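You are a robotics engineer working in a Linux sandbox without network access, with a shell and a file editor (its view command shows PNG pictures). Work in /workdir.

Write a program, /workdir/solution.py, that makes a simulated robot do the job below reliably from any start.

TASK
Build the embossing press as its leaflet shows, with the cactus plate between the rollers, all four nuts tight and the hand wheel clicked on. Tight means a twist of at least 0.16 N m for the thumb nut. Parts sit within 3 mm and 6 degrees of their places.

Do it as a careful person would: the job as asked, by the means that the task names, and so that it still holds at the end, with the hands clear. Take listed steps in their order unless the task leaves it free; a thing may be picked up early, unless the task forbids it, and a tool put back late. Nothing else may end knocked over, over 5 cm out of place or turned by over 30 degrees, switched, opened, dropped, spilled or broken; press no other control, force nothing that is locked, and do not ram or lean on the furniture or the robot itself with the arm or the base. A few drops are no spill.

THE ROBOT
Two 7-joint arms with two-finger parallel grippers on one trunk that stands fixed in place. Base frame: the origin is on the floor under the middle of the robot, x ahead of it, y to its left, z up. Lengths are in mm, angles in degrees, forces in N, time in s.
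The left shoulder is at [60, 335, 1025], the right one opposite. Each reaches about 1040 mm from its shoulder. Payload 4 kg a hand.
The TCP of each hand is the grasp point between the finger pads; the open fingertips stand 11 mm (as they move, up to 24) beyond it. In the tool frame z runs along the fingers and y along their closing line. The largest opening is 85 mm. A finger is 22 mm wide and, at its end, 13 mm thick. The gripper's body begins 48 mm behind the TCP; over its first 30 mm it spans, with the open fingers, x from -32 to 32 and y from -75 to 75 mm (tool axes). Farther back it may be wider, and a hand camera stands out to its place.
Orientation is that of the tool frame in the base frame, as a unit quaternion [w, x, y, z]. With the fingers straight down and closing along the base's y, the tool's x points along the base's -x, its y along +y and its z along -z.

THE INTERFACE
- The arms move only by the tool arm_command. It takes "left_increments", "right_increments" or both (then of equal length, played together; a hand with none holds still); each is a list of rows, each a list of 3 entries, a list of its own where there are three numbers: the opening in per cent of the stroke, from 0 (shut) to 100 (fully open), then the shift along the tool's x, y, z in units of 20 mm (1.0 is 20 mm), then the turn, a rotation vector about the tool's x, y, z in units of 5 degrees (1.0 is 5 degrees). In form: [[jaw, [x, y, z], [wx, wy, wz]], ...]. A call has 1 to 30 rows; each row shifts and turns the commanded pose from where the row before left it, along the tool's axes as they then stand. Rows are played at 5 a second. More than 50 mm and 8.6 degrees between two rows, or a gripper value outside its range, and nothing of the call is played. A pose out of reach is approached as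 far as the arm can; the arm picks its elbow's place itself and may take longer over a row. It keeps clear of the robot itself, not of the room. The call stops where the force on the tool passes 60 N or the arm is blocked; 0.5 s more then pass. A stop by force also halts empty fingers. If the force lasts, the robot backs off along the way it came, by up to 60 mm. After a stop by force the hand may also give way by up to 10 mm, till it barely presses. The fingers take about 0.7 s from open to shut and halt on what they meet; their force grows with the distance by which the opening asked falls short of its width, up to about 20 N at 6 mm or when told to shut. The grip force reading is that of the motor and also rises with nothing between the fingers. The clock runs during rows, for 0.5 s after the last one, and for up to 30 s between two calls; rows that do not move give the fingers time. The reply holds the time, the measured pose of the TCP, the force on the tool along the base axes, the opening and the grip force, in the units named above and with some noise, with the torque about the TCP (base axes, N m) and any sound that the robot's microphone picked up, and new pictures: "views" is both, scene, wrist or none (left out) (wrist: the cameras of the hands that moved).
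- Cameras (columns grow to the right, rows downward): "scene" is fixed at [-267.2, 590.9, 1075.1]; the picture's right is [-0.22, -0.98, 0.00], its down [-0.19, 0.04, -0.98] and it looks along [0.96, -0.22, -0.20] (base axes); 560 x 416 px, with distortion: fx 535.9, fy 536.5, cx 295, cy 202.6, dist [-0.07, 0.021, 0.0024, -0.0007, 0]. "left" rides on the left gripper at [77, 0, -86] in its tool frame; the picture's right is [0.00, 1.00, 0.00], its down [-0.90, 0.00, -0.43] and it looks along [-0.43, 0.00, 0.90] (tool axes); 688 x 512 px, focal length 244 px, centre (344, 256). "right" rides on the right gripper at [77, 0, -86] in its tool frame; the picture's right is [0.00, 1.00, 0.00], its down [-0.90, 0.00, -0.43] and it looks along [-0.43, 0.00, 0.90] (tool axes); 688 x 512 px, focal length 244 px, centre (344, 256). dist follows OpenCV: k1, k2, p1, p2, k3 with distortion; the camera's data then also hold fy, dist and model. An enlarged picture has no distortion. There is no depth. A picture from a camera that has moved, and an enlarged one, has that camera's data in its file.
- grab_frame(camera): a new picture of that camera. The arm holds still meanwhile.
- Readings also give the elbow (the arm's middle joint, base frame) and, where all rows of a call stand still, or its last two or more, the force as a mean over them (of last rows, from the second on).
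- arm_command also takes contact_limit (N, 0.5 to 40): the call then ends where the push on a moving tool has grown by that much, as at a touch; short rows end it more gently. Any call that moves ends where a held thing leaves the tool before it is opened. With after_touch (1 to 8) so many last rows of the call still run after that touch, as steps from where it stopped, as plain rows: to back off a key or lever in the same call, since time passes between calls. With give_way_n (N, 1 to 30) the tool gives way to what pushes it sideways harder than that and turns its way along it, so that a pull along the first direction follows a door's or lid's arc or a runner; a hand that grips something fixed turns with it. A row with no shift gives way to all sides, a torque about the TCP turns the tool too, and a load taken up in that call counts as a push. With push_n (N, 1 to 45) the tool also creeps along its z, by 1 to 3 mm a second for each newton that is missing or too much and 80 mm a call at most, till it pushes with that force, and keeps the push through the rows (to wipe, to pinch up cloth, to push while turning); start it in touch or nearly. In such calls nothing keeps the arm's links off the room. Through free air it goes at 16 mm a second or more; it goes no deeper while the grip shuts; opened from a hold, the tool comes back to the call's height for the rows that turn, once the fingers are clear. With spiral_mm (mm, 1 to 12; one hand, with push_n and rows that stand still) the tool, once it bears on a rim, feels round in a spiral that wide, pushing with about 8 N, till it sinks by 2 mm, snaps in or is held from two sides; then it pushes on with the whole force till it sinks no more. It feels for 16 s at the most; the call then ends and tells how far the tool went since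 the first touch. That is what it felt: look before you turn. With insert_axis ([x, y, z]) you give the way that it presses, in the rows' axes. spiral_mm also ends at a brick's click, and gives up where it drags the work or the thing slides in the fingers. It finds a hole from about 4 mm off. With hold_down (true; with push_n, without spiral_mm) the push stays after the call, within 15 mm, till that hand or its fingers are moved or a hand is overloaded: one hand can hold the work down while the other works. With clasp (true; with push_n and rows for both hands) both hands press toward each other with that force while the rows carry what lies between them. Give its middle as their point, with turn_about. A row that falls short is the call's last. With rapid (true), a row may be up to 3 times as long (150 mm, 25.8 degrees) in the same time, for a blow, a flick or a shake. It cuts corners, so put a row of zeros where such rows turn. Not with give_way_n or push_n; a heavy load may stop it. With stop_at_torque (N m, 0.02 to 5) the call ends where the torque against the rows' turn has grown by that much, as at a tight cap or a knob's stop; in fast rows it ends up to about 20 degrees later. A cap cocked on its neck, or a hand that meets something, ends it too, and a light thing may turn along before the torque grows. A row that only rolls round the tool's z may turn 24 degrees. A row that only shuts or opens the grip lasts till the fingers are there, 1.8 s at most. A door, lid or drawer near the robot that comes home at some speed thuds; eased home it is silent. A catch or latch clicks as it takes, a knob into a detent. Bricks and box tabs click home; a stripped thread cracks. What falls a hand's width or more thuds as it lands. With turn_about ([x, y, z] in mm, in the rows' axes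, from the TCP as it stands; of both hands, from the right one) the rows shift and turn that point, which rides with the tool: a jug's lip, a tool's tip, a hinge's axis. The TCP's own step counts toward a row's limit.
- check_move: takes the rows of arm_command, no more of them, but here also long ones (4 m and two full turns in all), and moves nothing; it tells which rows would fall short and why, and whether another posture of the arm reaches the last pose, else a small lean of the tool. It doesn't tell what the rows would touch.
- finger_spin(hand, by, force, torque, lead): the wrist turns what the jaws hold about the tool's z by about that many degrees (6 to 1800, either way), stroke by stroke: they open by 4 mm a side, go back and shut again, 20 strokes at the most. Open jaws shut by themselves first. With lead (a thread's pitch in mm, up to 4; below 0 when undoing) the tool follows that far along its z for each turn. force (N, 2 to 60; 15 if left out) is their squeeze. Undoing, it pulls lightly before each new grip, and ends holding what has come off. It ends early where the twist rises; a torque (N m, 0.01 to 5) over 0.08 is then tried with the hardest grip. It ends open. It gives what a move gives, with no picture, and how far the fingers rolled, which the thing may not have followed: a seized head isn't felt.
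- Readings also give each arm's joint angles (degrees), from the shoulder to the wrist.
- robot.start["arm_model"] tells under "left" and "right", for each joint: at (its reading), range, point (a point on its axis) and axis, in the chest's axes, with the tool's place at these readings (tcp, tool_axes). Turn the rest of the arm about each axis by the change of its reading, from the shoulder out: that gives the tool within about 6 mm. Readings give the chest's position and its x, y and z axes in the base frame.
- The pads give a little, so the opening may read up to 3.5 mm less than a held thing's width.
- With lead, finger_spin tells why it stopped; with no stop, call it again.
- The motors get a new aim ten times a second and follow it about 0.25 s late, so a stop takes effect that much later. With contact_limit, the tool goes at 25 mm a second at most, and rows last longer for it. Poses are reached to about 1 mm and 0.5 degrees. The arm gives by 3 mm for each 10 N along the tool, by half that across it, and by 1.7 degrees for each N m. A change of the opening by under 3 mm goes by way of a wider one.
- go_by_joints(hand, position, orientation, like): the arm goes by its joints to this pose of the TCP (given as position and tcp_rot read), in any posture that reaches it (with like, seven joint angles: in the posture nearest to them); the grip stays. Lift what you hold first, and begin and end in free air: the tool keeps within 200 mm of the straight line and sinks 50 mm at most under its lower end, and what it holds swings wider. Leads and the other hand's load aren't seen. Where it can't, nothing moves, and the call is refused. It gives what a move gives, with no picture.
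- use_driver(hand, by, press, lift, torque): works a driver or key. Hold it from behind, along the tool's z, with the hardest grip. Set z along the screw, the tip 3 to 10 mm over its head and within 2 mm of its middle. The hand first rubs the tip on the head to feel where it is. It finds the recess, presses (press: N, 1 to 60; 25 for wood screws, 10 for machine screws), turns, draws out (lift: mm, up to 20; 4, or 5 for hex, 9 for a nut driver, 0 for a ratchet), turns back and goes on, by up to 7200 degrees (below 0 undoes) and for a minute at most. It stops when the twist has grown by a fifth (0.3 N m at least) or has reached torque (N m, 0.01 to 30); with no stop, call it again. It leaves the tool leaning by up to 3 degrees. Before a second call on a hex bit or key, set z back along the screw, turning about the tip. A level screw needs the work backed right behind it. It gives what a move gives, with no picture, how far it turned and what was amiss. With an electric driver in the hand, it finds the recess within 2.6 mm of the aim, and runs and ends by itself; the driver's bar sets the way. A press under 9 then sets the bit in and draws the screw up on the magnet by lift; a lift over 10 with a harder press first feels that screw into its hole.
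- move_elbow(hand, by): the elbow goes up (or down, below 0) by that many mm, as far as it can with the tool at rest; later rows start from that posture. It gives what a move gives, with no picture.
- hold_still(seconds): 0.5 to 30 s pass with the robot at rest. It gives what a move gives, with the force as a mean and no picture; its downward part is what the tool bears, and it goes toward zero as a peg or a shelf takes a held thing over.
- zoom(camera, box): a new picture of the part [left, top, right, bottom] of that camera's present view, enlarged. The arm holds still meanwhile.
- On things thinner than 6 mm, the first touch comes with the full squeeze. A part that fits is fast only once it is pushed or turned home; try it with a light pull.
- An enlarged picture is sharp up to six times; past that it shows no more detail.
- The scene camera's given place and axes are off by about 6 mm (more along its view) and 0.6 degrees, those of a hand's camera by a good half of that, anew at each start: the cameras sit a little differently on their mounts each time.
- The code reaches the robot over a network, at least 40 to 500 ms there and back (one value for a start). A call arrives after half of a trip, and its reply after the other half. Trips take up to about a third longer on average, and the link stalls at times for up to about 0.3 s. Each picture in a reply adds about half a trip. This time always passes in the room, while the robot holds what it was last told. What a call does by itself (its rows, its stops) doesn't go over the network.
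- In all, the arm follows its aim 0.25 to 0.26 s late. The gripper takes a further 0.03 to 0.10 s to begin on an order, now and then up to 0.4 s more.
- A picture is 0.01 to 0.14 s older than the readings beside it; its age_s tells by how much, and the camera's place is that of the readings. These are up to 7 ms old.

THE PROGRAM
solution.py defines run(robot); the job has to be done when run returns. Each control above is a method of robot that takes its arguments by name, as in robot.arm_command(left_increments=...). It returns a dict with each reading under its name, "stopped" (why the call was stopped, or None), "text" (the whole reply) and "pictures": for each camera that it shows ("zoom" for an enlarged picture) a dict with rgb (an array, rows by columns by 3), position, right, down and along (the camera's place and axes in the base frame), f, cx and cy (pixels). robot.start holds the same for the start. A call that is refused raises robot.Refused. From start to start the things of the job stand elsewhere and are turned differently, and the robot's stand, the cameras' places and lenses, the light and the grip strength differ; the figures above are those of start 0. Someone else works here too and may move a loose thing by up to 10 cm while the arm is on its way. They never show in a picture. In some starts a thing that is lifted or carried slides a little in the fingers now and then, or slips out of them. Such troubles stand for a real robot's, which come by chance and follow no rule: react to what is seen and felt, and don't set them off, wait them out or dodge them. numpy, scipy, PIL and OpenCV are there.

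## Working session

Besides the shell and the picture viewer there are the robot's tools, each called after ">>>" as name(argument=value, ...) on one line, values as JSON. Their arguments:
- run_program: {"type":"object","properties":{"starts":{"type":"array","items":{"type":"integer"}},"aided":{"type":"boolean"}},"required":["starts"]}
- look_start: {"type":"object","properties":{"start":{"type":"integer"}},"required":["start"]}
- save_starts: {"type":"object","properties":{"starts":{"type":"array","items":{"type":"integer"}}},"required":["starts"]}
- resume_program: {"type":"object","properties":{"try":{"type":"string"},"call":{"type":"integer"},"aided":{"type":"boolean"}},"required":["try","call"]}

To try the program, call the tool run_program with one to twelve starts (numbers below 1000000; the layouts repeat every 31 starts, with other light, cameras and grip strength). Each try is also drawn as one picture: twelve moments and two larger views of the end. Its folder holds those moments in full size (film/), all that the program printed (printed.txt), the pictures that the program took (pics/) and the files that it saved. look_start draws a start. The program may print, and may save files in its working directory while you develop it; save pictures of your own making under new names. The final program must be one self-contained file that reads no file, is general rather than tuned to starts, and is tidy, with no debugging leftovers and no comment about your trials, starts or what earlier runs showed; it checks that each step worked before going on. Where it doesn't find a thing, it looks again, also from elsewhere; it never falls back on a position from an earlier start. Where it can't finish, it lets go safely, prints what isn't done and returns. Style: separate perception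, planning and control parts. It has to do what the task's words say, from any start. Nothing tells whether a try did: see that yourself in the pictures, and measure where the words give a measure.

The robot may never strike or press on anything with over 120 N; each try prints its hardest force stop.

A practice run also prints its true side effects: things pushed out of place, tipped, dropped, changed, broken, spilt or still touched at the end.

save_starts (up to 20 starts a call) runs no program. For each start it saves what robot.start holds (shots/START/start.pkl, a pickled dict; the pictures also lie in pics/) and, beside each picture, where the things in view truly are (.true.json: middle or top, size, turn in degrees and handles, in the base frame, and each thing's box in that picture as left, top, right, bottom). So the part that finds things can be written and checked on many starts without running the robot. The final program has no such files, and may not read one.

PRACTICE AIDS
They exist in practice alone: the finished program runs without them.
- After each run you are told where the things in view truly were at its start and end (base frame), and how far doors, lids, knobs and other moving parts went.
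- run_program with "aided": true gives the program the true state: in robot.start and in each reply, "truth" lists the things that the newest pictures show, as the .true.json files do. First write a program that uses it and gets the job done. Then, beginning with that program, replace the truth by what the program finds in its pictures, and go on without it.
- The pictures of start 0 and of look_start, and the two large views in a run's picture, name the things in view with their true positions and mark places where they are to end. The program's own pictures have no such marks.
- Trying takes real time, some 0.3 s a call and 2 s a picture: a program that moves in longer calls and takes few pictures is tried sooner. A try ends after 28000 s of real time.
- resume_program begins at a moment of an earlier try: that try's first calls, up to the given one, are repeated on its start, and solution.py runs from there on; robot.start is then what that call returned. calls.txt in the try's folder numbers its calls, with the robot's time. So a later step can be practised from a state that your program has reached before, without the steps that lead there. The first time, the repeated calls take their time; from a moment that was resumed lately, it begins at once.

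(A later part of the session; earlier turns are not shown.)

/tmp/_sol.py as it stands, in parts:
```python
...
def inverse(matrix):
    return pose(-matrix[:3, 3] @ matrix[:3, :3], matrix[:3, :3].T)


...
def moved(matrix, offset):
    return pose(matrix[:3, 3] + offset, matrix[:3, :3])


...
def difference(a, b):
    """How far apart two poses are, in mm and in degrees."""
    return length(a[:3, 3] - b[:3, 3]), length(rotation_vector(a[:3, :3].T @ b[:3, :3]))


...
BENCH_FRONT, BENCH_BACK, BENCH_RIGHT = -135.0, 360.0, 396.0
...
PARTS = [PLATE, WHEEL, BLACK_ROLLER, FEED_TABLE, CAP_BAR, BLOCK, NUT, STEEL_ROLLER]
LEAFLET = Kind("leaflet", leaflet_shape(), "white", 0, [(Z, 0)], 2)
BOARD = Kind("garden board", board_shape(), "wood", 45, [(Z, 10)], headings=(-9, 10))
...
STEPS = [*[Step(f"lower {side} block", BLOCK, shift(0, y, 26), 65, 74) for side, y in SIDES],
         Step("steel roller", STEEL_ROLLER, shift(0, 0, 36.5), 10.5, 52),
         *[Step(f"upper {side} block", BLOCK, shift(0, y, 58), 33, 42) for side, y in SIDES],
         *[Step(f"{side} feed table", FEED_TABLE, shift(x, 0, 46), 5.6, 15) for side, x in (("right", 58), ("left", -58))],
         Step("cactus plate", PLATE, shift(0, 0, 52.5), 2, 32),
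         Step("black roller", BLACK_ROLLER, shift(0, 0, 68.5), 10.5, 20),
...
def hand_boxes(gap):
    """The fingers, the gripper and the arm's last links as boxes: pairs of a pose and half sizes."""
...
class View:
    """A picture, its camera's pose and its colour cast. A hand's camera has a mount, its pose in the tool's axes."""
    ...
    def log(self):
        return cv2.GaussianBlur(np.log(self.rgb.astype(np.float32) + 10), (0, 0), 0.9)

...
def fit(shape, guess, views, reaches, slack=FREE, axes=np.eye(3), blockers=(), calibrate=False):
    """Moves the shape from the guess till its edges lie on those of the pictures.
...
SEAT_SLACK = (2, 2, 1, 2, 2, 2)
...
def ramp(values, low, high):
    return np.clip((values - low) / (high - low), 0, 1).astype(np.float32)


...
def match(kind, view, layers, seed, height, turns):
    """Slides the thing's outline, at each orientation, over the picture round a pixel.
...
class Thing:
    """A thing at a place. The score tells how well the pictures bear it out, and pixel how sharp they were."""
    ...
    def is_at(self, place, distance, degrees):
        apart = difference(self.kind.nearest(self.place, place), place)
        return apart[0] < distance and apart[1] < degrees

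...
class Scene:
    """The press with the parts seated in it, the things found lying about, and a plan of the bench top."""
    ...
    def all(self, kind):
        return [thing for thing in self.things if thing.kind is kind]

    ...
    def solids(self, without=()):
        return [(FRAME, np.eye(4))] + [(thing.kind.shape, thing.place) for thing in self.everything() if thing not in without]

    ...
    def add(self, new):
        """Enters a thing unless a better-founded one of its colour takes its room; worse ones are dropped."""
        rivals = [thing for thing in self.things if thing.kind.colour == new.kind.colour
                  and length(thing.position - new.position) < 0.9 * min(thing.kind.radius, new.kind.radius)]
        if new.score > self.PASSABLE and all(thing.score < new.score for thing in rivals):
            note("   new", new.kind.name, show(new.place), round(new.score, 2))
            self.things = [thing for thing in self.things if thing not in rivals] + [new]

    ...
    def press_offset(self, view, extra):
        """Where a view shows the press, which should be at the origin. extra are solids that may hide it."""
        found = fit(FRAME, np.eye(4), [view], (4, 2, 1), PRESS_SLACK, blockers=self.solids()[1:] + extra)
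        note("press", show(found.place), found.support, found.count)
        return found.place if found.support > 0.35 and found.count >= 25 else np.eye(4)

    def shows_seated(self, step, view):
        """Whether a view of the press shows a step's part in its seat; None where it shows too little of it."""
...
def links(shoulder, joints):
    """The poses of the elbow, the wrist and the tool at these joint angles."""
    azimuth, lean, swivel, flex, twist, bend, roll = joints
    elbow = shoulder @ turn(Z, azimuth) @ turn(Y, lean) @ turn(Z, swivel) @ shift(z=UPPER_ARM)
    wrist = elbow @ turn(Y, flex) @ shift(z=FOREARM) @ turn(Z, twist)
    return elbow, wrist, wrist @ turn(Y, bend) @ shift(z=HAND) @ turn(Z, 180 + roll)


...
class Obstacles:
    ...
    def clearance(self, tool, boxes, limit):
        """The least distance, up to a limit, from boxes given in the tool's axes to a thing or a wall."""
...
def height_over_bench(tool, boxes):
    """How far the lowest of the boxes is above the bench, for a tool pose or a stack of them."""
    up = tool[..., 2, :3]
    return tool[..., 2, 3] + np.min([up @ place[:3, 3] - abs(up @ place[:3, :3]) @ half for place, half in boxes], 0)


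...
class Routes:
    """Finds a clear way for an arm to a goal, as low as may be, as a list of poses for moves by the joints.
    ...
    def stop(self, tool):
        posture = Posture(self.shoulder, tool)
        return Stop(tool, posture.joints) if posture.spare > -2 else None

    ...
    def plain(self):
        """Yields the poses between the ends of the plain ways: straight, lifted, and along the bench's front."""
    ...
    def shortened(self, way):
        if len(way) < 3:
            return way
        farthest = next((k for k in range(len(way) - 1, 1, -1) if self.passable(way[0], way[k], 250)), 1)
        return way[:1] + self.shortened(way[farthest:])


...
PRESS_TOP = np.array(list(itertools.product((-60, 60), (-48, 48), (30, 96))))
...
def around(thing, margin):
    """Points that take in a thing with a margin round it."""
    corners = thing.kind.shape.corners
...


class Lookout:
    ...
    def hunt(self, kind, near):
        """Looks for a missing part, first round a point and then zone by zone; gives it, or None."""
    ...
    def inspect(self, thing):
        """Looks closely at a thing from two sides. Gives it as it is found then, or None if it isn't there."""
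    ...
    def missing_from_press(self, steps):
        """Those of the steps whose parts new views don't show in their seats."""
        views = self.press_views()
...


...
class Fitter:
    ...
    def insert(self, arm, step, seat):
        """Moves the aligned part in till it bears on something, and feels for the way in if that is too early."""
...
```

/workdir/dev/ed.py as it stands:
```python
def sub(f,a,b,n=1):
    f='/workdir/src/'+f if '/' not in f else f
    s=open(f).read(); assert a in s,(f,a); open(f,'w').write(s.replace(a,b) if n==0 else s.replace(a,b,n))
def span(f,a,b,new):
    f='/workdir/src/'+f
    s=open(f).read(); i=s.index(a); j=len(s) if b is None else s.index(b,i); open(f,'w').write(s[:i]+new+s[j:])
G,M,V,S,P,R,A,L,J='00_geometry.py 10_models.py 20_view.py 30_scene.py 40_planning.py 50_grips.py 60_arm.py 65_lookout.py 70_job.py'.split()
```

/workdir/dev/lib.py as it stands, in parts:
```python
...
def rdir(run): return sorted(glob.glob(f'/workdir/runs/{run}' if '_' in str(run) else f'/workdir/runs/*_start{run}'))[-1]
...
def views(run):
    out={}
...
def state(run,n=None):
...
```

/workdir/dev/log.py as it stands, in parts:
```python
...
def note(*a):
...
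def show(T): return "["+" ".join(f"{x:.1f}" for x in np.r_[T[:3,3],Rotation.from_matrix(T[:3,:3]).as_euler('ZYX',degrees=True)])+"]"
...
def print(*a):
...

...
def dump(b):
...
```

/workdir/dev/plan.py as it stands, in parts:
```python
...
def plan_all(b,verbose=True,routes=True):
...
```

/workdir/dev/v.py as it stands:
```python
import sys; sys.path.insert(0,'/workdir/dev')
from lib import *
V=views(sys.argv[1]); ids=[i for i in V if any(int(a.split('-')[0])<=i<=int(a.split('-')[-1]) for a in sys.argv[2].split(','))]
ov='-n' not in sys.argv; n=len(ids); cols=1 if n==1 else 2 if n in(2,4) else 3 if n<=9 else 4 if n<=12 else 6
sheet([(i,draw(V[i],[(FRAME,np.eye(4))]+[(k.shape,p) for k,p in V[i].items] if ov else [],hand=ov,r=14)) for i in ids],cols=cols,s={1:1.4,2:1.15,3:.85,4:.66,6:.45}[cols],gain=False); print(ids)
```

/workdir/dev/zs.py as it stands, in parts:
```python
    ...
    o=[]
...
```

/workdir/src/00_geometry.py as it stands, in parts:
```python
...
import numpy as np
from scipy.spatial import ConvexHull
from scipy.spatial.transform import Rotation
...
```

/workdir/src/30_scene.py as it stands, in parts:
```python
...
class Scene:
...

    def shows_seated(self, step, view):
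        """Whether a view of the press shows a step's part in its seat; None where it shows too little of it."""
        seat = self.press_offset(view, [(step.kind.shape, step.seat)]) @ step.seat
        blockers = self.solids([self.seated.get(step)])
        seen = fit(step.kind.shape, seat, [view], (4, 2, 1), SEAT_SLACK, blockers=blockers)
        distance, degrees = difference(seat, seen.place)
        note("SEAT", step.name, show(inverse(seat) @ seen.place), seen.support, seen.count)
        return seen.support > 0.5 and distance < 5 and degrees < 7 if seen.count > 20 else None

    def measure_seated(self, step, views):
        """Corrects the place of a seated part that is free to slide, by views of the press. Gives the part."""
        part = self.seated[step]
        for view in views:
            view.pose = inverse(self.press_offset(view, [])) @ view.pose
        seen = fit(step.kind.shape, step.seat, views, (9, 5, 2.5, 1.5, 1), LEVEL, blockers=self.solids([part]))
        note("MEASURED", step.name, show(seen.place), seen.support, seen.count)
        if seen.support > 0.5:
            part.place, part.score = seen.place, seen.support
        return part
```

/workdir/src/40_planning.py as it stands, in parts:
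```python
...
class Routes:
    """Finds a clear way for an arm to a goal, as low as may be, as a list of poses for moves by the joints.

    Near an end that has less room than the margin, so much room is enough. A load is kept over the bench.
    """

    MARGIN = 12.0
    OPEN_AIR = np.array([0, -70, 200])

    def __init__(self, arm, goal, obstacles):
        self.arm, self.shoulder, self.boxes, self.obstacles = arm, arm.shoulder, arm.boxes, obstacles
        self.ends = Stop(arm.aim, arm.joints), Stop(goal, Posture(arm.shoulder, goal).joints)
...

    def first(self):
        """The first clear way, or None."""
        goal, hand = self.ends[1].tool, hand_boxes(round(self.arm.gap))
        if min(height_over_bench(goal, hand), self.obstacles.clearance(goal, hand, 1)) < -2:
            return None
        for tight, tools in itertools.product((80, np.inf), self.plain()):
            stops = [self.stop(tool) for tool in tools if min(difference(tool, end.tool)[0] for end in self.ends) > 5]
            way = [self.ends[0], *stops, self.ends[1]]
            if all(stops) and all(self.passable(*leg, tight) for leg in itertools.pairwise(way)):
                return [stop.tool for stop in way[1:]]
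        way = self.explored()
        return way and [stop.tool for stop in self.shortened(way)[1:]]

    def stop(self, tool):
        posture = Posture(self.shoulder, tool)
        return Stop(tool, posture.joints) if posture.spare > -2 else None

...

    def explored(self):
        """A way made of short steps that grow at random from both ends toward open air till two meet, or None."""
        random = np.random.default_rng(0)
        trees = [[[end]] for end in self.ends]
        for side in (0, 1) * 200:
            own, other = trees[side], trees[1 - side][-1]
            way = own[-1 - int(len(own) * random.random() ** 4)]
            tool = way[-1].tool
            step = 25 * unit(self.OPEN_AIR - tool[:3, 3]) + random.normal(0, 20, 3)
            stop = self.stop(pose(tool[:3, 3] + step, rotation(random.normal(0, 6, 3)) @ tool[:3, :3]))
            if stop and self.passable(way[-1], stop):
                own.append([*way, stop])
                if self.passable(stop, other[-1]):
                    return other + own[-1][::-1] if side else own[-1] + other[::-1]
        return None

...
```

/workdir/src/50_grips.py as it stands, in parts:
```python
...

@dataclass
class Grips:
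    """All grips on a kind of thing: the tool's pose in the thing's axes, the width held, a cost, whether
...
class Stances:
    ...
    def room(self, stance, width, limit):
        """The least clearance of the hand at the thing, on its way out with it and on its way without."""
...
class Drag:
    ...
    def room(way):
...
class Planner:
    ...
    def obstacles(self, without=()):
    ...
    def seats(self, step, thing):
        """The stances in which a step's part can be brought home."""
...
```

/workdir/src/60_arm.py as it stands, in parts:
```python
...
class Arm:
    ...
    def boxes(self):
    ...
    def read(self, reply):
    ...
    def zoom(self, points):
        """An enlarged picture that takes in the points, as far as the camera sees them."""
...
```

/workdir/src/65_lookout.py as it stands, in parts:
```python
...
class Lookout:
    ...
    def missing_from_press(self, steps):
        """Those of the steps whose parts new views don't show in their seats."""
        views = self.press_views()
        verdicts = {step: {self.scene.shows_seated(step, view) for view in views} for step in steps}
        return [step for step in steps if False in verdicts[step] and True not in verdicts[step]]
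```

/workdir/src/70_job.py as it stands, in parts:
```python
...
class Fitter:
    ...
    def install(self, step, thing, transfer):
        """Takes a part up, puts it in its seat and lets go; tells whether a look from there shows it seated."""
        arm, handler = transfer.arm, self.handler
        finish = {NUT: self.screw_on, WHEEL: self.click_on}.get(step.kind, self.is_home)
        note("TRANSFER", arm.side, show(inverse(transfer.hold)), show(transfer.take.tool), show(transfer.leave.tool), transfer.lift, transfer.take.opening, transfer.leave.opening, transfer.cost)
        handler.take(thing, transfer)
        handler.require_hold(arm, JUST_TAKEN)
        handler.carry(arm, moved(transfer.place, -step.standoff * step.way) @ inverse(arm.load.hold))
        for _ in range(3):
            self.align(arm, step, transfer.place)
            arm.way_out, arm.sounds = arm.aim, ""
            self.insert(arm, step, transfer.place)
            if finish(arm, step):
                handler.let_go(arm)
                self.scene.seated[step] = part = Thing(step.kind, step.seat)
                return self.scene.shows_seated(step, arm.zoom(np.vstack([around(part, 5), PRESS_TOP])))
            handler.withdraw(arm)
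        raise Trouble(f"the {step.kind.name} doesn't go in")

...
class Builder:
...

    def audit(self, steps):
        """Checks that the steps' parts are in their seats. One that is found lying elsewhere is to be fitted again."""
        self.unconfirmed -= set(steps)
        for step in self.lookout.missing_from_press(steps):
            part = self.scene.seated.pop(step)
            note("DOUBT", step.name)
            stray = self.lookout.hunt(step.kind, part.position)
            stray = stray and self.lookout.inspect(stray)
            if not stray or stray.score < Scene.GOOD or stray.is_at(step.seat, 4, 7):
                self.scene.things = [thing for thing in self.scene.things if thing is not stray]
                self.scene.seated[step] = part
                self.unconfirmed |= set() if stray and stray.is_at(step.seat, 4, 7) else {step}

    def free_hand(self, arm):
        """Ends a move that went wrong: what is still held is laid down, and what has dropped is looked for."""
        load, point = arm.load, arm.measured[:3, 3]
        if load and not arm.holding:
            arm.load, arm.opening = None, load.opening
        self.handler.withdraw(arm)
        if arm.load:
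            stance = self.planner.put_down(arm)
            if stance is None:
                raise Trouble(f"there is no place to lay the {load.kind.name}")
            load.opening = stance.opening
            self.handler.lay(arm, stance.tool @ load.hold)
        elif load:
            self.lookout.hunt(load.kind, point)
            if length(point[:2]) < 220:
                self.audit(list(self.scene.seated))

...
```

```bash
cd /workdir && export OMP_NUM_THREADS=1 OPENBLAS_NUM_THREADS=1 && python3 dev/s.py 027_start143 'feed|cactus|wheel' 600 | awk '$1>=474' | grep -v "SEAT \(lower\|upper\|steel\|thumb\|back cap\|front cap\|black\)" | cut -c1-150 | head -50; python3 - <<'E'
import sys; sys.path.insert(0,'/workdir/dev')
from lib import *
V=views('027_start143'); print([i for i in V if 474<i<500])
E
python3 dev/v.py 027_start143 476-490
```

```text
474 DEVDROP feed table [78 21.2 121.2 44.8 0.2 179.6]
475 PRINT left feed table: dev drop: left the hand
475 STEP left feed table 475
488 SEAT right feed table [-0.3 3 1.9 -1.1 2.4 -1.7] 0.54 118
488 SEAT right feed table [-1 -0.9 -0.3 0.6 0.3 -3.3] 0.33 87
488 SEAT right feed table [0.2 0.8 -0.3 0 1.6 -2] 0.38 124
492 inspected [208.6 75.3 11.2 -141.9 0.4 -17.3] 0.91
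492 TRANSFER left [0 0 -20.7 0 0 0] [212.3 70.3 30.9 38.1 -0.4 -162.7] [-58 0 66.7 0 0 180] [ 0.  0. 30.] 70 70 19.16
494 hover [207.8 76.3 11.5 -141.8 -0.3 -17.3] 0.88 129 (1.34, 0.67)
500 in hand [1.4 -1.1 -0.1 0.1 -0.3 0.5] 0.93 106
504 in hand [0 0 0.1 0 0 0.1] 0.93 105
506 inserted 2.43 [0.7 -0.4 -2.4 -0.2 0 -0.1] [-1.05 -1.21  0.8 ]
507 in hand [-0.1 0 0.2 0.1 -0.1 0.1] 0.93 105
507 to go 2.27
511 SEAT left feed table [-0.3 0.1 0.6 -0.2 0.5 -0.1] 0.93 129
511 STEP cactus plate 511
515 plate balance -0.51 4552.80
515 inspected [4.9 107 19 1.2 0.4 -0.2] 0.94
515 TRANSFER left [58 0 19.1 0 0 180] [63 108.2 37.7 1.2 0.4 179.8] [58 0 71.6 0 0 180] [ 0.  0. 30.] 68 68 44.73
518 hover [3.6 108.3 19.6 1 0.6 -0.2] 0.96 133 (1.95, 0.23)
524 in hand [-0.1 1.1 0.9 0.2 -0.1 -0.2] 0.88 71
528 in hand [0.1 0 0.1 0 -0.2 -0] 0.84 71
530 inserted 0.44 [-0.7 -0.9 -0.2 -0.2 -0.2 0.1] [-0.07 -0.07  0.1 ]
531 in hand [0.1 0 -0.1 0 0 0] 0.81 71
531 to go 0.38
535 SEAT cactus plate [-1.2 -0.4 -0.4 0 -0.1 0.1] 0.91 134
787 STEP hand wheel 787
791 inspected [284.7 110.9 31.2 21.6 30 0] 0.80
791 TRANSFER left [0 -7.2 -16.4 90 7.5 0] [287.3 104.3 47.5 111.6 -7.5 180] [11.6 -77.9 48.1 84.7 -5.3 -134.8] [ 0.  0. 30.] 71 71 45.90
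793 hover [282 110.7 32.1 21.7 30 0.2] 0.82 108 (2.82, 0.16)
799 in hand [1.1 1.3 -1.5 0.6 0 0.5] 0.81 87
802 in hand [0.1 0 -0.1 0 0 0.2] 0.84 87
804 inserted 11.31 [-11.1 -1.2 -3.1 0.2 0.5 0] [ 0.37 -1.76  2.2 ]
805 arm_command the left tool went since the first touch: [9.4, 9.2, 1] | heard: snap | stopped in row 3 (left hand): it sank and bears again, or is h
805 spiralled -1.14 [1.7 -1.2 -2 0.6 -1.2 -0.1] [ 0.99  0.15 -0.1 ]
805 pushed -1.14 snap
806    slid [-0.2 -1.7 1.8 0.3 0 0] 0.83 18 firm 0.79 17
806 in hand [-0.1 -0.3 0 0.1 0 -0.1] 0.79 17
806 to go -0.86
810 SEAT hand wheel [1.9 -0.4 0.4 0.7 0 -0.2] 0.87 50
816 SEAT right feed table [0 0.8 0.1 0 0 0.4] 0.35 8
816 SEAT right feed table [1.4 0.1 0.2 -0.3 -0.6 -0.8] 0.65 44
816 SEAT right feed table [0 0.5 0 1.1 0.5 1] 0.49 9
816 SEAT left feed table [0 0.6 0.3 3.5 -0.4 0.2] 0.64 33
816 SEAT left feed table [-1.3 0.9 -0.7 1.3 -1 -2.5] 0.80 37
816 SEAT left feed table [0.6 -0.4 0.3 0.5 -0.3 0.7] 0.83 34
816 SEAT cactus plate [-1.6 -0.7 -0.1 -0.1 0.1 -0] 0.92 80
816 SEAT cactus plate [-2.8 0.3 -0.5 -0.4 -0.3 -0.3] 0.97 126
816 SEAT cactus plate [-1.7 -0.2 -0.1 0.1 -0.8 1.1] 0.93 98
816 SEAT hand wheel [-0.6 -0.1 0 -0.2 0 0.9] 0.85 85
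[478, 480, 482, 484, 486, 488, 490, 492, 494]
[478, 480, 482, 484, 486, 488, 490]
```

View /workdir/view/a.png

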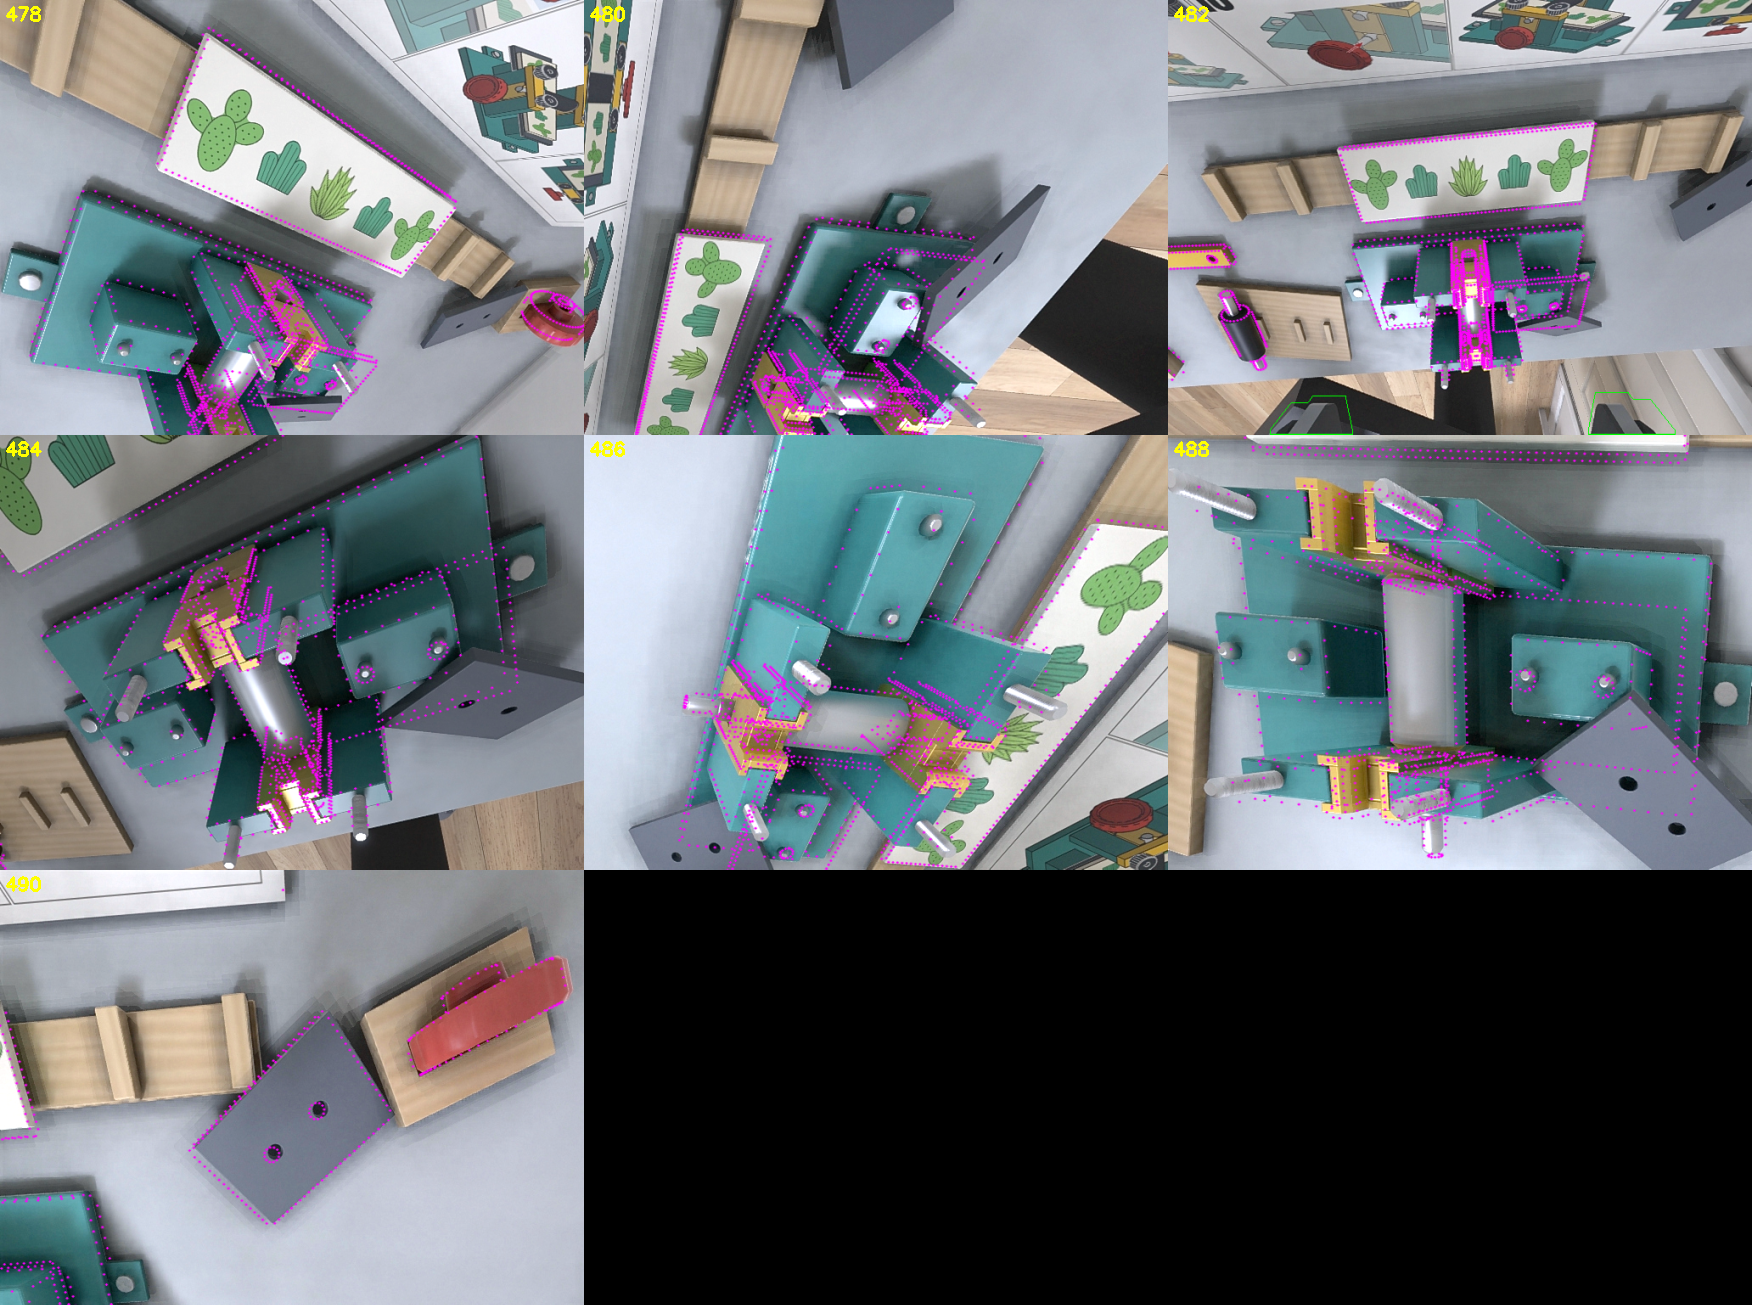

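```bash
cd /workdir && export OMP_NUM_THREADS=1 OPENBLAS_NUM_THREADS=1 && cat > /tmp/b1.py <<'E'
import sys,re; sys.path.insert(0,'/workdir/dev')
from lib import *
out=[]
for d in sorted(glob.glob('/workdir/runs/02[467]_*'))[int(sys.argv[1])::2]:
    run=d.split('/')[-1]; L=open(d+'/log.txt').read().split('\n'); n=0; groups={}
    for l in L:
        m=re.match(r'#(\d+)',l)
        if m: n=int(m[1])
        if l.startswith('SEAT'): groups.setdefault(n,[]).append(re.match(r'SEAT (.*?) \[',l)[1])
    ids=sorted(int(f.split('view')[-1][:-4]) for f in glob.glob(d+'/view*.pkl')); K={k.name:k for k in PARTS+[LEAFLET,BOARD]}
    tint=None
    for n,names in groups.items():
        k=names.count(names[0]); vs=[]
        if k==1 and (n%3 or '027' in run): continue
        for i in [i for i in ids if i<=n][-k:]:
            p,cam,mount,gap,items=pickle.load(open(f'{d}/view{i:03d}.pkl','rb')); p['rgb']=cv2.imdecode(p['rgb'],1); vs.append(View(p,cam,mount,gap,p.get('tint',np.zeros(2))))
        sc=Scene()
        for name,P in items:
            st=next((s for s in STEPS if s.kind.name==name and np.allclose(s.seat,P)),None)
            if st: sc.seated[st]=Thing(st.kind,P)
            else: sc.things.append(Thing(K[name],P))
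        todo=[s for s in STEPS if s.name in names]+[s for s in STEPS if s not in sc.seated][:2]
        for st in todo:
            row=[]
            for v in vs:
                seat=sc.press_offset(v,[(st.kind.shape,st.seat)])@st.seat; bl=sc.solids([sc.seated.get(st)])
                f=fit(st.kind.shape,seat,[v],(4,2,1),SEAT_SLACK,blockers=bl); dd=difference(seat,f.place)
                fill,shown=sc.fill(st.kind,f.place,v,bl)
                row.append((f.support,f.count,*dd,fill,shown))
            out.append((run,n,st.name,st in sc.seated,np.array(row)))
pickle.dump(out,open(f'/tmp/b1_{sys.argv[1]}.pkl','wb'))
E
(timeout 560 python3 /tmp/b1.py 0 & timeout 560 python3 /tmp/b1.py 1; wait); cat > /tmp/b2.py <<'E'
import pickle,numpy as np,re,collections
np.set_printoptions(precision=2,suppress=True,linewidth=170)
D=pickle.load(open('/tmp/b1_0.pkl','rb'))+pickle.load(open('/tmp/b1_1.pkl','rb'))
T=collections.defaultdict(list)
for run,n,name,on,r in D:
    kind=re.sub(r'(back|front|left|right) | \d','',name); c=r[:,1].sum()
    if c>20: T[kind,on,len(r)>1].append(((r[:,0]*r[:,1]).sum()/c,(r[:,4]*r[:,5]).sum()/(r[:,5].sum()+1e-6),run,n))
for k in sorted(T):
    a=np.array([x[:2] for x in T[k]]); print(k,len(a),'sup',np.percentile(a[:,0],[0,5,50,95,100]),'fill',np.percentile(a[:,1],[0,5,50,95,100]))
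E
python3 /tmp/b2.py
```

```text
('black roller', False, False) 11 sup [0.35 0.36 0.51 0.72 0.75] fill [0.01 0.01 0.01 0.15 0.2 ]
('black roller', False, True) 10 sup [0.4  0.4  0.45 0.74 0.86] fill [0.01 0.01 0.03 0.52 0.89]
('black roller', True, False) 7 sup [0.81 0.82 0.86 0.88 0.88] fill [0.74 0.74 0.78 0.85 0.87]
('black roller', True, True) 45 sup [0.77 0.78 0.83 0.85 0.86] fill [0.02 0.05 0.31 0.62 0.7 ]
('cactus plate', False, False) 12 sup [0.43 0.45 0.62 0.77 0.81] fill [0.02 0.02 0.05 0.08 0.08]
('cactus plate', False, True) 8 sup [0.32 0.33 0.46 0.7  0.71] fill [0.03 0.03 0.06 0.58 0.8 ]
('cactus plate', True, False) 5 sup [0.91 0.91 0.92 0.95 0.96] fill [0.24 0.34 0.77 0.77 0.77]
('cactus plate', True, True) 51 sup [0.35 0.75 0.92 0.95 0.96] fill [0.17 0.57 0.73 0.82 0.84]
('cap bar', False, False) 25 sup [0.35 0.38 0.49 0.59 0.6 ] fill [0.02 0.05 0.14 0.29 0.33]
('cap bar', False, True) 13 sup [0.42 0.43 0.48 0.53 0.54] fill [0.11 0.11 0.13 0.19 0.2 ]
('cap bar', True, False) 11 sup [0.9  0.9  0.93 0.94 0.95] fill [0.7  0.71 0.79 0.83 0.83]
('cap bar', True, True) 82 sup [0.74 0.84 0.88 0.91 0.92] fill [0.65 0.67 0.8  0.84 0.86]
('feed table', False, False) 26 sup [0.23 0.26 0.37 0.53 0.57] fill [0.   0.   0.   0.02 0.18]
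('feed table', False, True) 39 sup [0.35 0.38 0.44 0.5  0.5 ] fill [0.01 0.01 0.02 0.21 0.68]
('feed table', True, False) 12 sup [0.89 0.9  0.92 0.94 0.95] fill [0.32 0.34 0.6  0.75 0.75]
('feed table', True, True) 113 sup [0.19 0.48 0.85 0.91 0.94] fill [0.01 0.21 0.62 0.72 0.82]
('hand wheel', False, False) 14 sup [0.02 0.02 0.31 0.57 0.58] fill [0. 0. 0. 0. 0.]
('hand wheel', False, True) 1 sup [0.23 0.23 0.23 0.23 0.23] fill [0. 0. 0. 0. 0.]
('hand wheel', True, False) 9 sup [0.87 0.87 0.89 0.89 0.89] fill [0.61 0.62 0.68 0.75 0.76]
('hand wheel', True, True) 22 sup [0.81 0.81 0.83 0.87 0.88] fill [0.56 0.57 0.75 0.83 0.83]
('lower block', False, False) 7 sup [0.35 0.36 0.41 0.44 0.44] fill [0. 0. 0. 0. 0.]
('lower block', False, True) 15 sup [0.27 0.27 0.32 0.42 0.42] fill [0.   0.   0.   0.02 0.03]
('lower block', True, False) 14 sup [0.79 0.8  0.86 0.89 0.89] fill [0.28 0.3  0.37 0.6  0.62]
('lower block', True, True) 194 sup [0.68 0.72 0.83 0.88 0.91] fill [0.44 0.58 0.86 0.94 0.96]
('steel roller', False, False) 14 sup [0.2  0.25 0.33 0.43 0.44] fill [0.06 0.08 0.13 0.19 0.19]
('steel roller', False, True) 25 sup [0.24 0.25 0.31 0.37 0.38] fill [0.1  0.11 0.15 0.22 0.23]
('steel roller', True, False) 6 sup [0.83 0.83 0.86 0.89 0.89] fill [0.64 0.64 0.66 0.69 0.69]
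('steel roller', True, True) 78 sup [0.45 0.56 0.73 0.85 0.89] fill [0.61 0.66 0.83 0.93 0.94]
('thumb nut', False, False) 38 sup [0.19 0.22 0.33 0.47 0.53] fill [0.   0.   0.01 0.04 0.24]
('thumb nut', False, True) 36 sup [0.27 0.28 0.34 0.77 0.82] fill [0.   0.   0.01 0.69 0.81]
('thumb nut', True, False) 26 sup [0.73 0.76 0.81 0.92 0.93] fill [0.02 0.03 0.62 0.87 0.89]
('thumb nut', True, True) 108 sup [0.72 0.73 0.81 0.87 0.9 ] fill [0.06 0.19 0.46 0.7  0.75]
('upper block', False, False) 26 sup [0.18 0.23 0.42 0.65 0.66] fill [0.07 0.1  0.25 0.39 0.4 ]
('upper block', False, True) 36 sup [0.34 0.35 0.41 0.76 0.9 ] fill [0.13 0.16 0.26 0.87 0.92]
('upper block', True, False) 14 sup [0.84 0.86 0.92 0.94 0.94] fill [0.73 0.74 0.79 0.83 0.85]
('upper block', True, True) 152 sup [0.66 0.72 0.84 0.9  0.93] fill [0.51 0.7  0.87 0.95 0.96]
```

```bash
cd /workdir && cat >> /tmp/b2.py <<'E'
print()
for k in sorted(T):
    for s,f,run,n in T[k]:
        v=s+0.5*min(f,.6)
        if (v<0.8 if k[1] else v>0.7): print(k,run,n,round(s,2),round(f,2),round(v,2))
print([ (run,n,name,r[:,1:4].round(1).tolist()) for run,n,name,on,r in D if on and ((r[:,1]>20)&((r[:,2]>4)|(r[:,3]>6))&(r[:,0]>.6)).any()][:12])
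E
python3 /tmp/b2.py | sed -n '/^$/,$p' | cut -c1-1500
```

```text
('black roller', False, False) 024_start153 237 0.75 0.06 0.78
('black roller', False, True) 027_start143 561 0.86 0.89 1.16
('cactus plate', False, False) 024_start124 228 0.73 0.08 0.77
('cactus plate', False, False) 024_start131 186 0.81 0.05 0.83
('cactus plate', False, False) 024_start141 213 0.72 0.06 0.75
('cactus plate', False, False) 026_start142 279 0.75 0.02 0.76
('cactus plate', False, False) 024_start128 300 0.7 0.03 0.71
('cactus plate', False, True) 026_start138 274 0.71 0.04 0.73
('cactus plate', False, True) 027_start159 405 0.6 0.8 0.9
('cactus plate', True, True) 027_start159 451 0.38 0.17 0.47
('cactus plate', True, True) 027_start159 532 0.35 0.31 0.51
('cap bar', False, False) 026_start142 330 0.6 0.33 0.77
('feed table', False, True) 024_start158 209 0.44 0.68 0.74
('feed table', True, True) 027_start143 381 0.4 0.25 0.53
('feed table', True, True) 027_start143 428 0.42 0.17 0.5
('feed table', True, True) 027_start143 488 0.43 0.15 0.51
('feed table', True, True) 027_start143 561 0.48 0.13 0.55
('feed table', True, True) 027_start143 816 0.58 0.38 0.77
('feed table', True, True) 027_start159 380 0.47 0.01 0.48
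('feed table', True, True) 027_start159 405 0.54 0.04 0.56
('feed table', True, True) 027_start159 451 0.55 0.23 0.66
('feed table', True, True) 027_start159 451 0.31 0.39 0.5
('feed table', True, True) 027_start159 532 0.19 0.04 0.21
('steel roller', True, True) 027_start145 738 0.5 0.9 0.8
('steel roller', True, True) 027_start145 841 0.45 0.91 0.75
('steel roller', True, True) 027_start145 982 0.48 0.91 0.78
('thumb nut', False, True) 026_start134 361 0.7 0.51 0.95
('thumb nut', False, True) 027_start145 738 0.66 0.69 0.96
('thumb nut', False, True) 027_start145 800 0.61 0.7 0.91
('thumb nut', False, True) 027_start145 841 0.63 0.69 0.93
('thumb nut', False, True) 027_start145 921 0.78 0.6 1.07
('thumb nut', False, True) 027_start145 982 0.65 0.81 0.95
('thumb nut', False, True) 027_start147 656 0.82 0.04 0.84
('thumb nut', False, True) 027_start147 730 0.77 0.41 0.97
('thumb nut', True, True) 026_start134 518 0.74 0.07 0.77
('upper block', False, False) 024_start129 90 0.66 0.38 0.85
('upper block', False, False) 024_start141 87 0.66 0.37 0.84
('upper block', False, False) 026_start133 90 0.57 0.28 0.71
('upper block', False, False) 024_start128 90 0.56 0.32 0.72
('upper block', False, False) 026_start136 93 0.55 0.39 0.74
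('upper block', False, False) 026_start138 93 0.62 0.31 0.78
('upper block', False, False) 026_start140 75 0.53 0.39 0.72
('upper block', False, False) 026_start184 174 0.61 0.35 0.78
('upper block', False, True) 027_start146 157 0.9 0.88 1.2
('upper block', False, True) 027_start146 180 0.77 0.87 1.07
('upper block', False, True) 027_start146 203 0.75 0.92 1.05
[('024_start129', 501, 'front cap bar', [[44.0, 0.7, 1.0], [61.0, 0.3, 2.6], [54.0, 4.5, 0.9]]), ('026_start139', 541, 'cactus plate', [[124.0, 1.2, 0.4], [115.0, 4.9, 4.0], [124.0, 4.2, 6.9]]), ('026_start139', 541, 'front cap bar', [[50.0, 1.3, 0.6], [53.0, 1.9, 3.3], [59.0, 4.0, 0.7]]), ('027_start150', 993, 'cactus plate', [[92.0, 1.2, 4.7], [115.0, 4.5, 3.4], [138.0, 1.7, 0.4]]), ('024_start130', 483, 'thumb nut 3', [[109.0, 1.9, 0.3], [87.0, 1.7, 0.6], [115.0, 4.2, 0.9]]), ('024_start158', 615, 'thumb nut 3', [[113.0, 1.9, 1.9], [114.0, 1.4, 1.1], [64.0, 4.2, 0.4]]), ('026_start140', 529, 'cactus plate', [[94.0, 1.8, 2.4], [126.0, 1.6, 4.3], [108.0, 5.4, 0.6]]), ('026_start184', 247, 'lower back block', [[0.0, 0.0, 0.0], [28.0, 0.9, 6.4], [24.0, 1.2, 1.8]]), ('027_start145', 841, 'cactus plate', [[126.0, 1.9, 0.3], [86.0, 1.1, 5.2], [117.0, 4.0, 4.5]]), ('027_start147', 169, 'steel roller', [[97.0, 1.6, 6.6], [79.0, 0.8, 0.3], [65.0, 1.1, 0.2]]), ('027_start147', 656, 'right feed table', [[59.0, 0.2, 1.4], [8.0, 0.3, 0.3], [49.0, 1.9, 6.4]]), ('027_start159', 405, 'right feed table', [[46.0, 2.4, 1.8], [22.0, 1.4, 0.7], [31.0, 4.2, 2.2]])]
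```

```bash
cd /workdir && python3 - <<'E'
import sys; sys.path.insert(0,'dev')
from ed import *
# B
span(S,"    def shows_seated(self","    def measure_seated","""    def shows_seated(self, step, views):
        \"\"\"Whether views show the edges and the colour of a step's part in its seat; None if they show too little.\"\"\"
        kind, blockers = step.kind, self.solids([self.seated.get(step)])
        evidence = edges = 0
        for view in views:
            seat = self.press_offset(view, [(kind.shape, step.seat)]) @ step.seat
            seen = fit(kind.shape, seat, [view], (4, 2, 1), SEAT_SLACK, blockers=blockers)
            fill, _ = self.fill(kind, seen.place, view, blockers)
            evidence += seen.count * (seen.support + 0.5 * min(fill, 0.6)) * Thing(kind, seen.place).is_at(seat, 5, 7)
            edges += seen.count
        note("SEAT", step.name, show(inverse(seat) @ seen.place), evidence / (edges + 1e-6), edges) if views else None
        return bool(evidence > 0.75 * edges) if edges > 20 else None

""")
span(L,"        verdicts = {step:",None,"""        return [step for step in steps if self.scene.shows_seated(step, views) is False]
""")
sub(J,"return self.scene.shows_seated(step, arm.zoom(np.vstack([around(part, 5), PRESS_TOP])))","return self.scene.shows_seated(step, [arm.zoom(np.vstack([around(part, 5), PRESS_TOP]))])")
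span(J,"    def audit(self","    def free_hand","""    def trace(self, step):
        \"\"\"Looks for a part that wasn't seen in its seat. If it is found lying elsewhere, it is to be fitted again.\"\"\"
        part = self.scene.seated.pop(step)
        note("DOUBT", step.name)
        for _ in range(3):
            stray = self.lookout.hunt(step.kind, part.position)
            stray = stray and self.lookout.inspect(stray)
            in_seat = stray and stray.is_at(step.seat, 4, 7)
            if stray and stray.score > Scene.GOOD and not in_seat:
                return
            self.scene.things = [thing for thing in self.scene.things if thing is not stray]
            if in_seat or not self.lookout.missing_from_press([step]):
                break
        else:
            self.unconfirmed.add(step)
        self.scene.seated[step] = part

    def audit(self, steps):
        \"\"\"Checks that the steps' parts are in their seats.\"\"\"
        self.unconfirmed -= set(steps)
        for step in self.lookout.missing_from_press(steps):
            self.trace(step)

""")
# E
sub(G,"from scipy.spatial import ConvexHull","from scipy.sparse.csgraph import dijkstra\nfrom scipy.spatial import ConvexHull")
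sub(P,"""@dataclass
class Stop:""","""def hazard(points):
    \"\"\"How much may come of a load's falling from points: more from high up, onto the press or near the bench's edge.\"\"\"
    x, y, z = np.moveaxis(points, -1, 0)
    near_edge, over_press = ramp(y, BENCH_FRONT + 120, BENCH_FRONT + 20), ramp(abs(x), 120, 80) * ramp(abs(y), 70, 35)
    return (1 + (np.maximum(z - 35, 0) / 25) ** 1.5) * (1 + 1.5 * near_edge + 2 * over_press)


@dataclass
class Stop:""")
span(P,"    def first(self):","    def stop(self","""    def first(self):
        \"\"\"The first clear way, or None.\"\"\"
        goal, hand = self.ends[1].tool, hand_boxes(round(self.arm.gap))
        if min(height_over_bench(goal, hand), self.obstacles.clearance(goal, hand, 1)) < -2:
            return None
        way = self.arm.load and self.safest() or self.plainest() or self.shortened(self.explored())
        return [stop.tool for stop in way[1:]] or None

""")
sub(P,"""    def explored(self):
        \"\"\"A way made of short steps that grow at random from both ends toward open air till two meet, or None.\"\"\"""","""    def plainest(self):
        for tight, tools in itertools.product((80, np.inf), self.plain()):
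            stops = [self.stop(tool) for tool in tools if min(difference(tool, end.tool)[0] for end in self.ends) > 5]
            way = [self.ends[0], *stops, self.ends[1]]
            if all(stops) and all(self.passable(*leg, tight) for leg in itertools.pairwise(way)):
                return way
        return []

    def underside(self, tool):
        \"\"\"The point below the load's middle that is level with its lowest point.\"\"\"
        return np.r_[(tool @ self.arm.load.hold)[:2, 3], height_over_bench(tool, self.boxes[-1:])]

    def lattice(self):
        \"\"\"The ends, and clear stops for a load over them and round the press.\"\"\"
        start, goal = (end.tool for end in self.ends)
        first, last = self.underside(start), self.underside(goal)
        heights = {45, 70, 92, 110}
        points = itertools.product((-175, -110, last[0], 110, 175), (-85, last[1], 90), heights)
        tools = [moved(goal, point - last) for point in points] + [moved(start, (h - first[2]) * Z) for h in heights]
        return [*self.ends, *(stop for stop in map(self.stop, tools) if stop and self.room(stop) > self.MARGIN)]

    def safest(self):
        \"\"\"The way through the lattice with the least hazard to the load. Legs are checked as they are wanted.\"\"\"
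        stops = self.lattice()
        points = np.array([self.underside(stop.tool) for stop in stops])
        legs = np.linspace(points[:, None], points[None], 15)
        costs = 60 + hazard(legs).mean(0) * np.linalg.norm(legs[-1] - legs[0], axis=2)
        passable = functools.cache(lambda a, b: self.passable(stops[a], stops[b], 80))
        for _ in range(300):
            totals, following = dijkstra(costs.T, indices=1, return_predecessors=True)
            if np.isinf(totals[0]):
                break
            way = [0]
            while way[-1] != 1:
                way.append(following[way[-1]])
            blocked = next((leg for leg in itertools.pairwise(way) if not passable(*leg)), None)
            if blocked is None:
                return [stops[k] for k in way]
            costs[blocked] = np.inf
        return []

    def explored(self):
        \"\"\"A way made of short steps that grow at random from both ends toward open air till two meet, if they do.\"\"\"""")
sub(P,"""other + own[-1][::-1] if side else own[-1] + other[::-1]
        return None""","""other + own[-1][::-1] if side else own[-1] + other[::-1]
        return []""")
sub(P,"Near an end that has less room than the margin, so much room is enough. A load is kept over the bench.","Near an end that has less room than the margin, so much room is enough. A load is kept low over the bench.")
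E
cat > /tmp/e1.py <<'E'
import sys; sys.path.insert(0,'/workdir/dev')
from plan import *
import plan, lib
first=Routes.first; tot=[0,0,0]
def ex(r,way):
    P=[]
    for a,b in itertools.pairwise(way):
        for s in np.linspace(0,1,20): P.append(r.underside(links(r.shoulder,a.joints+s*(b.joints-a.joints))[2]))
    P=np.array(P); return (hazard(P[1:])*np.linalg.norm(np.diff(P,axis=0),axis=1)).sum()
def f(r):
    if r.arm.load:
        t=time.time(); w=r.safest(); t=time.time()-t; p=r.plainest()
        if w and p: tot[0]+=ex(r,w); tot[1]+=ex(r,p)
        if '-v' in sys.argv or not w or t>4: print(f'{r.arm.load.kind.name:14s} {t:.1f}s {w and round(ex(r,w))} vs {p and round(ex(r,p))}',*[r.underside(s.tool).round().astype(int) for s in (w or r.ends)])
    return [1]
Routes.first=f
for a in sys.argv[1:]:
    if a[0]!='-': print('==',a); plan_all(state(a,60 if 0 else int(min(int(x.split('state')[-1][:-4]) for x in glob.glob(rdir(a)+'/state*.pkl')))),False); print(tot)
E
export OMP_NUM_THREADS=1 OPENBLAS_NUM_THREADS=1; python3 /tmp/e1.py -v 026_start133 > /tmp/o1 2>&1 & python3 /tmp/e1.py -v 026_start163 > /tmp/o2 2>&1; wait; cut -c1-200 /tmp/o1 /tmp/o2
```

```text
== 026_start133
bearing block  0.3s 814 vs 3729 [-128  -52   30] [-110   90   45] [ 0 90 92] [ 0 40 84]
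bearing block  0.5s 1188 vs 4052 [176 -82  30] [  0 -85  70] [  0 -85  92] [  0 -40  84]
  steel roller STAGE black roller [-277.  -46. -175.] skew 0 left w26 grip [  0.   -0.  -20.6] tilt 0 0 open 16 16 cost 6 firm True to [248. -27.  13. -60.   0. 180.] 33s
black roller   0.3s 782 vs 6174 [-277  -46   38] [-110   90   45] [110  90  45] [248 -27  45] [248 -27  30]
  DRAG steel roller [-209.  -43.   13.    5.  -15.   -0.] left [-211.  -27.   51.   90.    0.  180.] [ 0. 90.  0.] 63s
steel roller   1.2s 1899 vs 2463 [-209   47   30] [-110   90   45] [-110   90  110] [  0  90 110] [ 0  0 76]
bearing block  0.2s 783 vs 3383 [181 -12  30] [110  90  45] [ 0 90 92] [ 0 40 84]
bearing block  0.5s 1359 vs 2916 [219  46  30] [110 -85  45] [  0 -85  92] [  0 -40  84]
feed table     1.0s [] vs 8651 [-305  259   35] [58  0 58]
  left feed table STAGE feed table [336.   9. -93.] skew 0 left w80 grip [  0.   -0.6 -14.8] tilt 30 30 open 5 5 cost 123 firm False to [ 329.  225.    3.  120.    0. -180.] 79s
feed table     0.8s [] vs 2083 [336   9  30] [329 225  30]
  left feed table STAGE feed table [329. 225. 120.] skew 0 left w80 grip [  0.    7.4 -14.8] tilt 30 30 open 5 5 cost 145 firm False to [311. 249.   3. 150.   0. 180.] 90s
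feed table     0.2s 33 vs 33 [329 225  30] [311 249  30]
  left feed table STAGE feed table [311. 249. 150.] skew 0 left w80 grip [  0.    7.4 -14.8] tilt 30 30 open 5 5 cost 143 firm False to [311. 249.   3. 150.   0. 180.] 101s
feed table     0.2s 0 vs 0 [311 249  30] [311 249  30]
  left feed table STAGE feed table [311. 249. 150.] skew 0 left w80 grip [  0.    7.4 -14.8] tilt 30 30 open 5 5 cost 143 firm False to [311. 249.   3. 150.   0. 180.] 112s
feed table     0.1s 0 vs 0 [311 249  30] [311 249  30]
  left feed table STAGE feed table [311. 249. 150.] skew 0 left w80 grip [  0.    7.4 -14.8] tilt 30 30 open 5 5 cost 143 firm False to [311. 249.   3. 150.   0. 180.] 123s
feed table     0.2s 0 vs 0 [311 249  30] [311 249  30]
  left feed table STAGE feed table [311. 249. 150.] skew 0 left w80 grip [  0.    7.4 -14.8] tilt 30 30 open 5 5 cost 143 firm False to [311. 249.   3. 150.   0. 180.] 135s
feed table     0.2s 0 vs 0 [311 249  30] [311 249  30]
  left feed table STAGE feed table [311. 249. 150.] skew 0 left w80 grip [  0.    7.4 -14.8] tilt 30 30 open 5 5 cost 143 firm False to [311. 249.   3. 150.   0. 180.] 145s
feed table     0.1s 0 vs 0 [311 249  30] [311 249  30]
  left feed table STAGE feed table [311. 249. 150.] skew 0 left w80 grip [  0.    7.4 -14.8] tilt 30 30 open 5 5 cost 143 firm False to [311. 249.   3. 150.   0. 180.] 156s
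feed table     0.2s 0 vs 0 [311 249  30] [311 249  30]
  left feed table FAILED 157s
cactus plate   1.5s 2675 vs 4025 [ -7 116  45] [ -7 116 110] [  0   0 110] [ 0  0 82]
black roller   2.2s 2032 vs 2729 [248 -27  30] [175  90  45] [110  90 110] [  0  90 110] [ 0  0 76]
cap bar        0.7s 1065 vs 2483 [-265   64   30] [ 0 90 70] [  0  90 110] [  0  40 103]
cap bar        1.2s 1923 vs 3539 [321 -83  30] [110 -85  45] [  0 -85  92] [  0 -40 110] [  0 -40 103]
thumb nut      0.8s 1043 vs 1738 [-297  137   30] [-175   90   45] [-110   90   45] [-29  90 110] [-29  40 104]
thumb nut      1.2s 1259 vs 1765 [-245  141   30] [-245  141   70] [-175   90   45] [29 90 70] [ 29  90 110] [ 29  40 104]
thumb nut      2.5s 1956 vs 2763 [-363  154   30] [-175   90   45] [-175  -40   45] [-29 -40 110] [-29 -40 104]
thumb nut      1.7s [] vs 8412 [-263  239   30] [248 -27  30]
thumb nut      0.9s 1511 vs 2146 [248 -27  30] [110 -85  45] [ 29 -85  92] [ 29 -40 110] [ 29 -40 104]
hand wheel     2.1s 1006 vs [] [280 120  27] [110 -85  45] [  0 -95  70] [  0 -95   9]
  stagings 10 219s
[np.float64(20323.38987135975), np.float64(43937.2421106349), 0]
== 026_start163
bearing block  0.4s 790 vs 3449 [124 -43  30] [110  90  45] [ 0 90 92] [ 0 40 84]
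bearing block  0.9s 1267 vs 2388 [184  16  30] [110 -85  45] [  0 -85  92] [  0 -40  84]
steel roller   2.0s 1967 vs 2789 [-167  -54   38] [-110   90   45] [-110   90  110] [  0  90 110] [ 0  0 76]
bearing block  0.4s 814 vs 3477 [243   3  30] [110  90  45] [ 0 90 92] [ 0 40 84]
bearing block  0.9s 2237 vs 18508 [312 222  30] [175  90 110] [175  90  45] [110 -85  45] [  0 -85  92] [  0 -40  84]
feed table     0.2s 188 vs 188 [287 -85  30] [188 -66  30]
feed table     0.3s 523 vs 1266 [188 -66  30] [110   0  70] [58  0 58]
feed table     0.4s 500 vs 563 [-268   59   30] [-268   59   45] [-58   0  58]
cactus plate   1.3s 2582 vs 3898 [ 10 104  46] [ 10 104 110] [  0   0 110] [ 0  0 82]
black roller   1.6s 2036 vs 3094 [-231  -36   38] [-175   90   45] [-110   90  110] [  0  90 110] [ 0  0 76]
  back cap bar STAGE cap bar [ 327.   34. -102.] skew 17 right w16 grip [ 24.5   0.  -26.8] tilt 11 7 open 28 16 cost 76 firm True to [188. -66.   5. -90.   0. 180.] 40s
cap bar        0.1s 203 vs 203 [327  34  29] [188 -66  30]
cap bar        0.5s 1104 vs 3216 [188 -66  30] [110  90  45] [  0  90 110] [  0  40 103]
cap bar        0.9s 2442 vs 6054 [-382  223   30] [-110  -40   70] [-110  -85   70] [  0 -85  92] [  0 -40 110] [  0 -40 103]
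  thumb nut 1 STAGE thumb nut [-309.  107.  176.] skew 0 left w24 grip [ 0.  16.9 22.3] tilt 62 30 open 16 16 cost 101 firm False to [-301.   -9.    7. -150.    0.    0.] 45s
thumb nut      0.1s 284 vs 193 [-309  107   30] [-309  107   70] [-301   -9   30]
thumb nut      0.3s 1003 vs 2049 [-301   -9   30] [-29  90  45] [-29  90 110] [-29  40 104]
thumb nut      0.4s 1100 vs 1877 [-309  136   30] [-175   90   45] [29 90 45] [ 29  90 110] [ 29  40 104]
thumb nut      0.5s 1889 vs 2700 [-278  192   30] [-175  -85   45] [-110  -85   70] [-29 -40 110] [-29 -40 104]
thumb nut      0.5s 1544 vs 654 [-239  257   30] [-301  -85  110] [-301  -85   70] [-301   -9   30]
thumb nut      2.1s 2240 vs 4336 [-301   -9   30] [110  90  45] [175 -40  45] [ 29 -40 110] [ 29 -40 104]
hand wheel     0.8s 993 vs 5921 [285 156  33] [285 156  45] [175 -85  70] [110 -85  45] [  0 -95  -2]
  stagings 4 64s
[np.float64(25707.04072282287), np.float64(66821.74297420066), 0]
```

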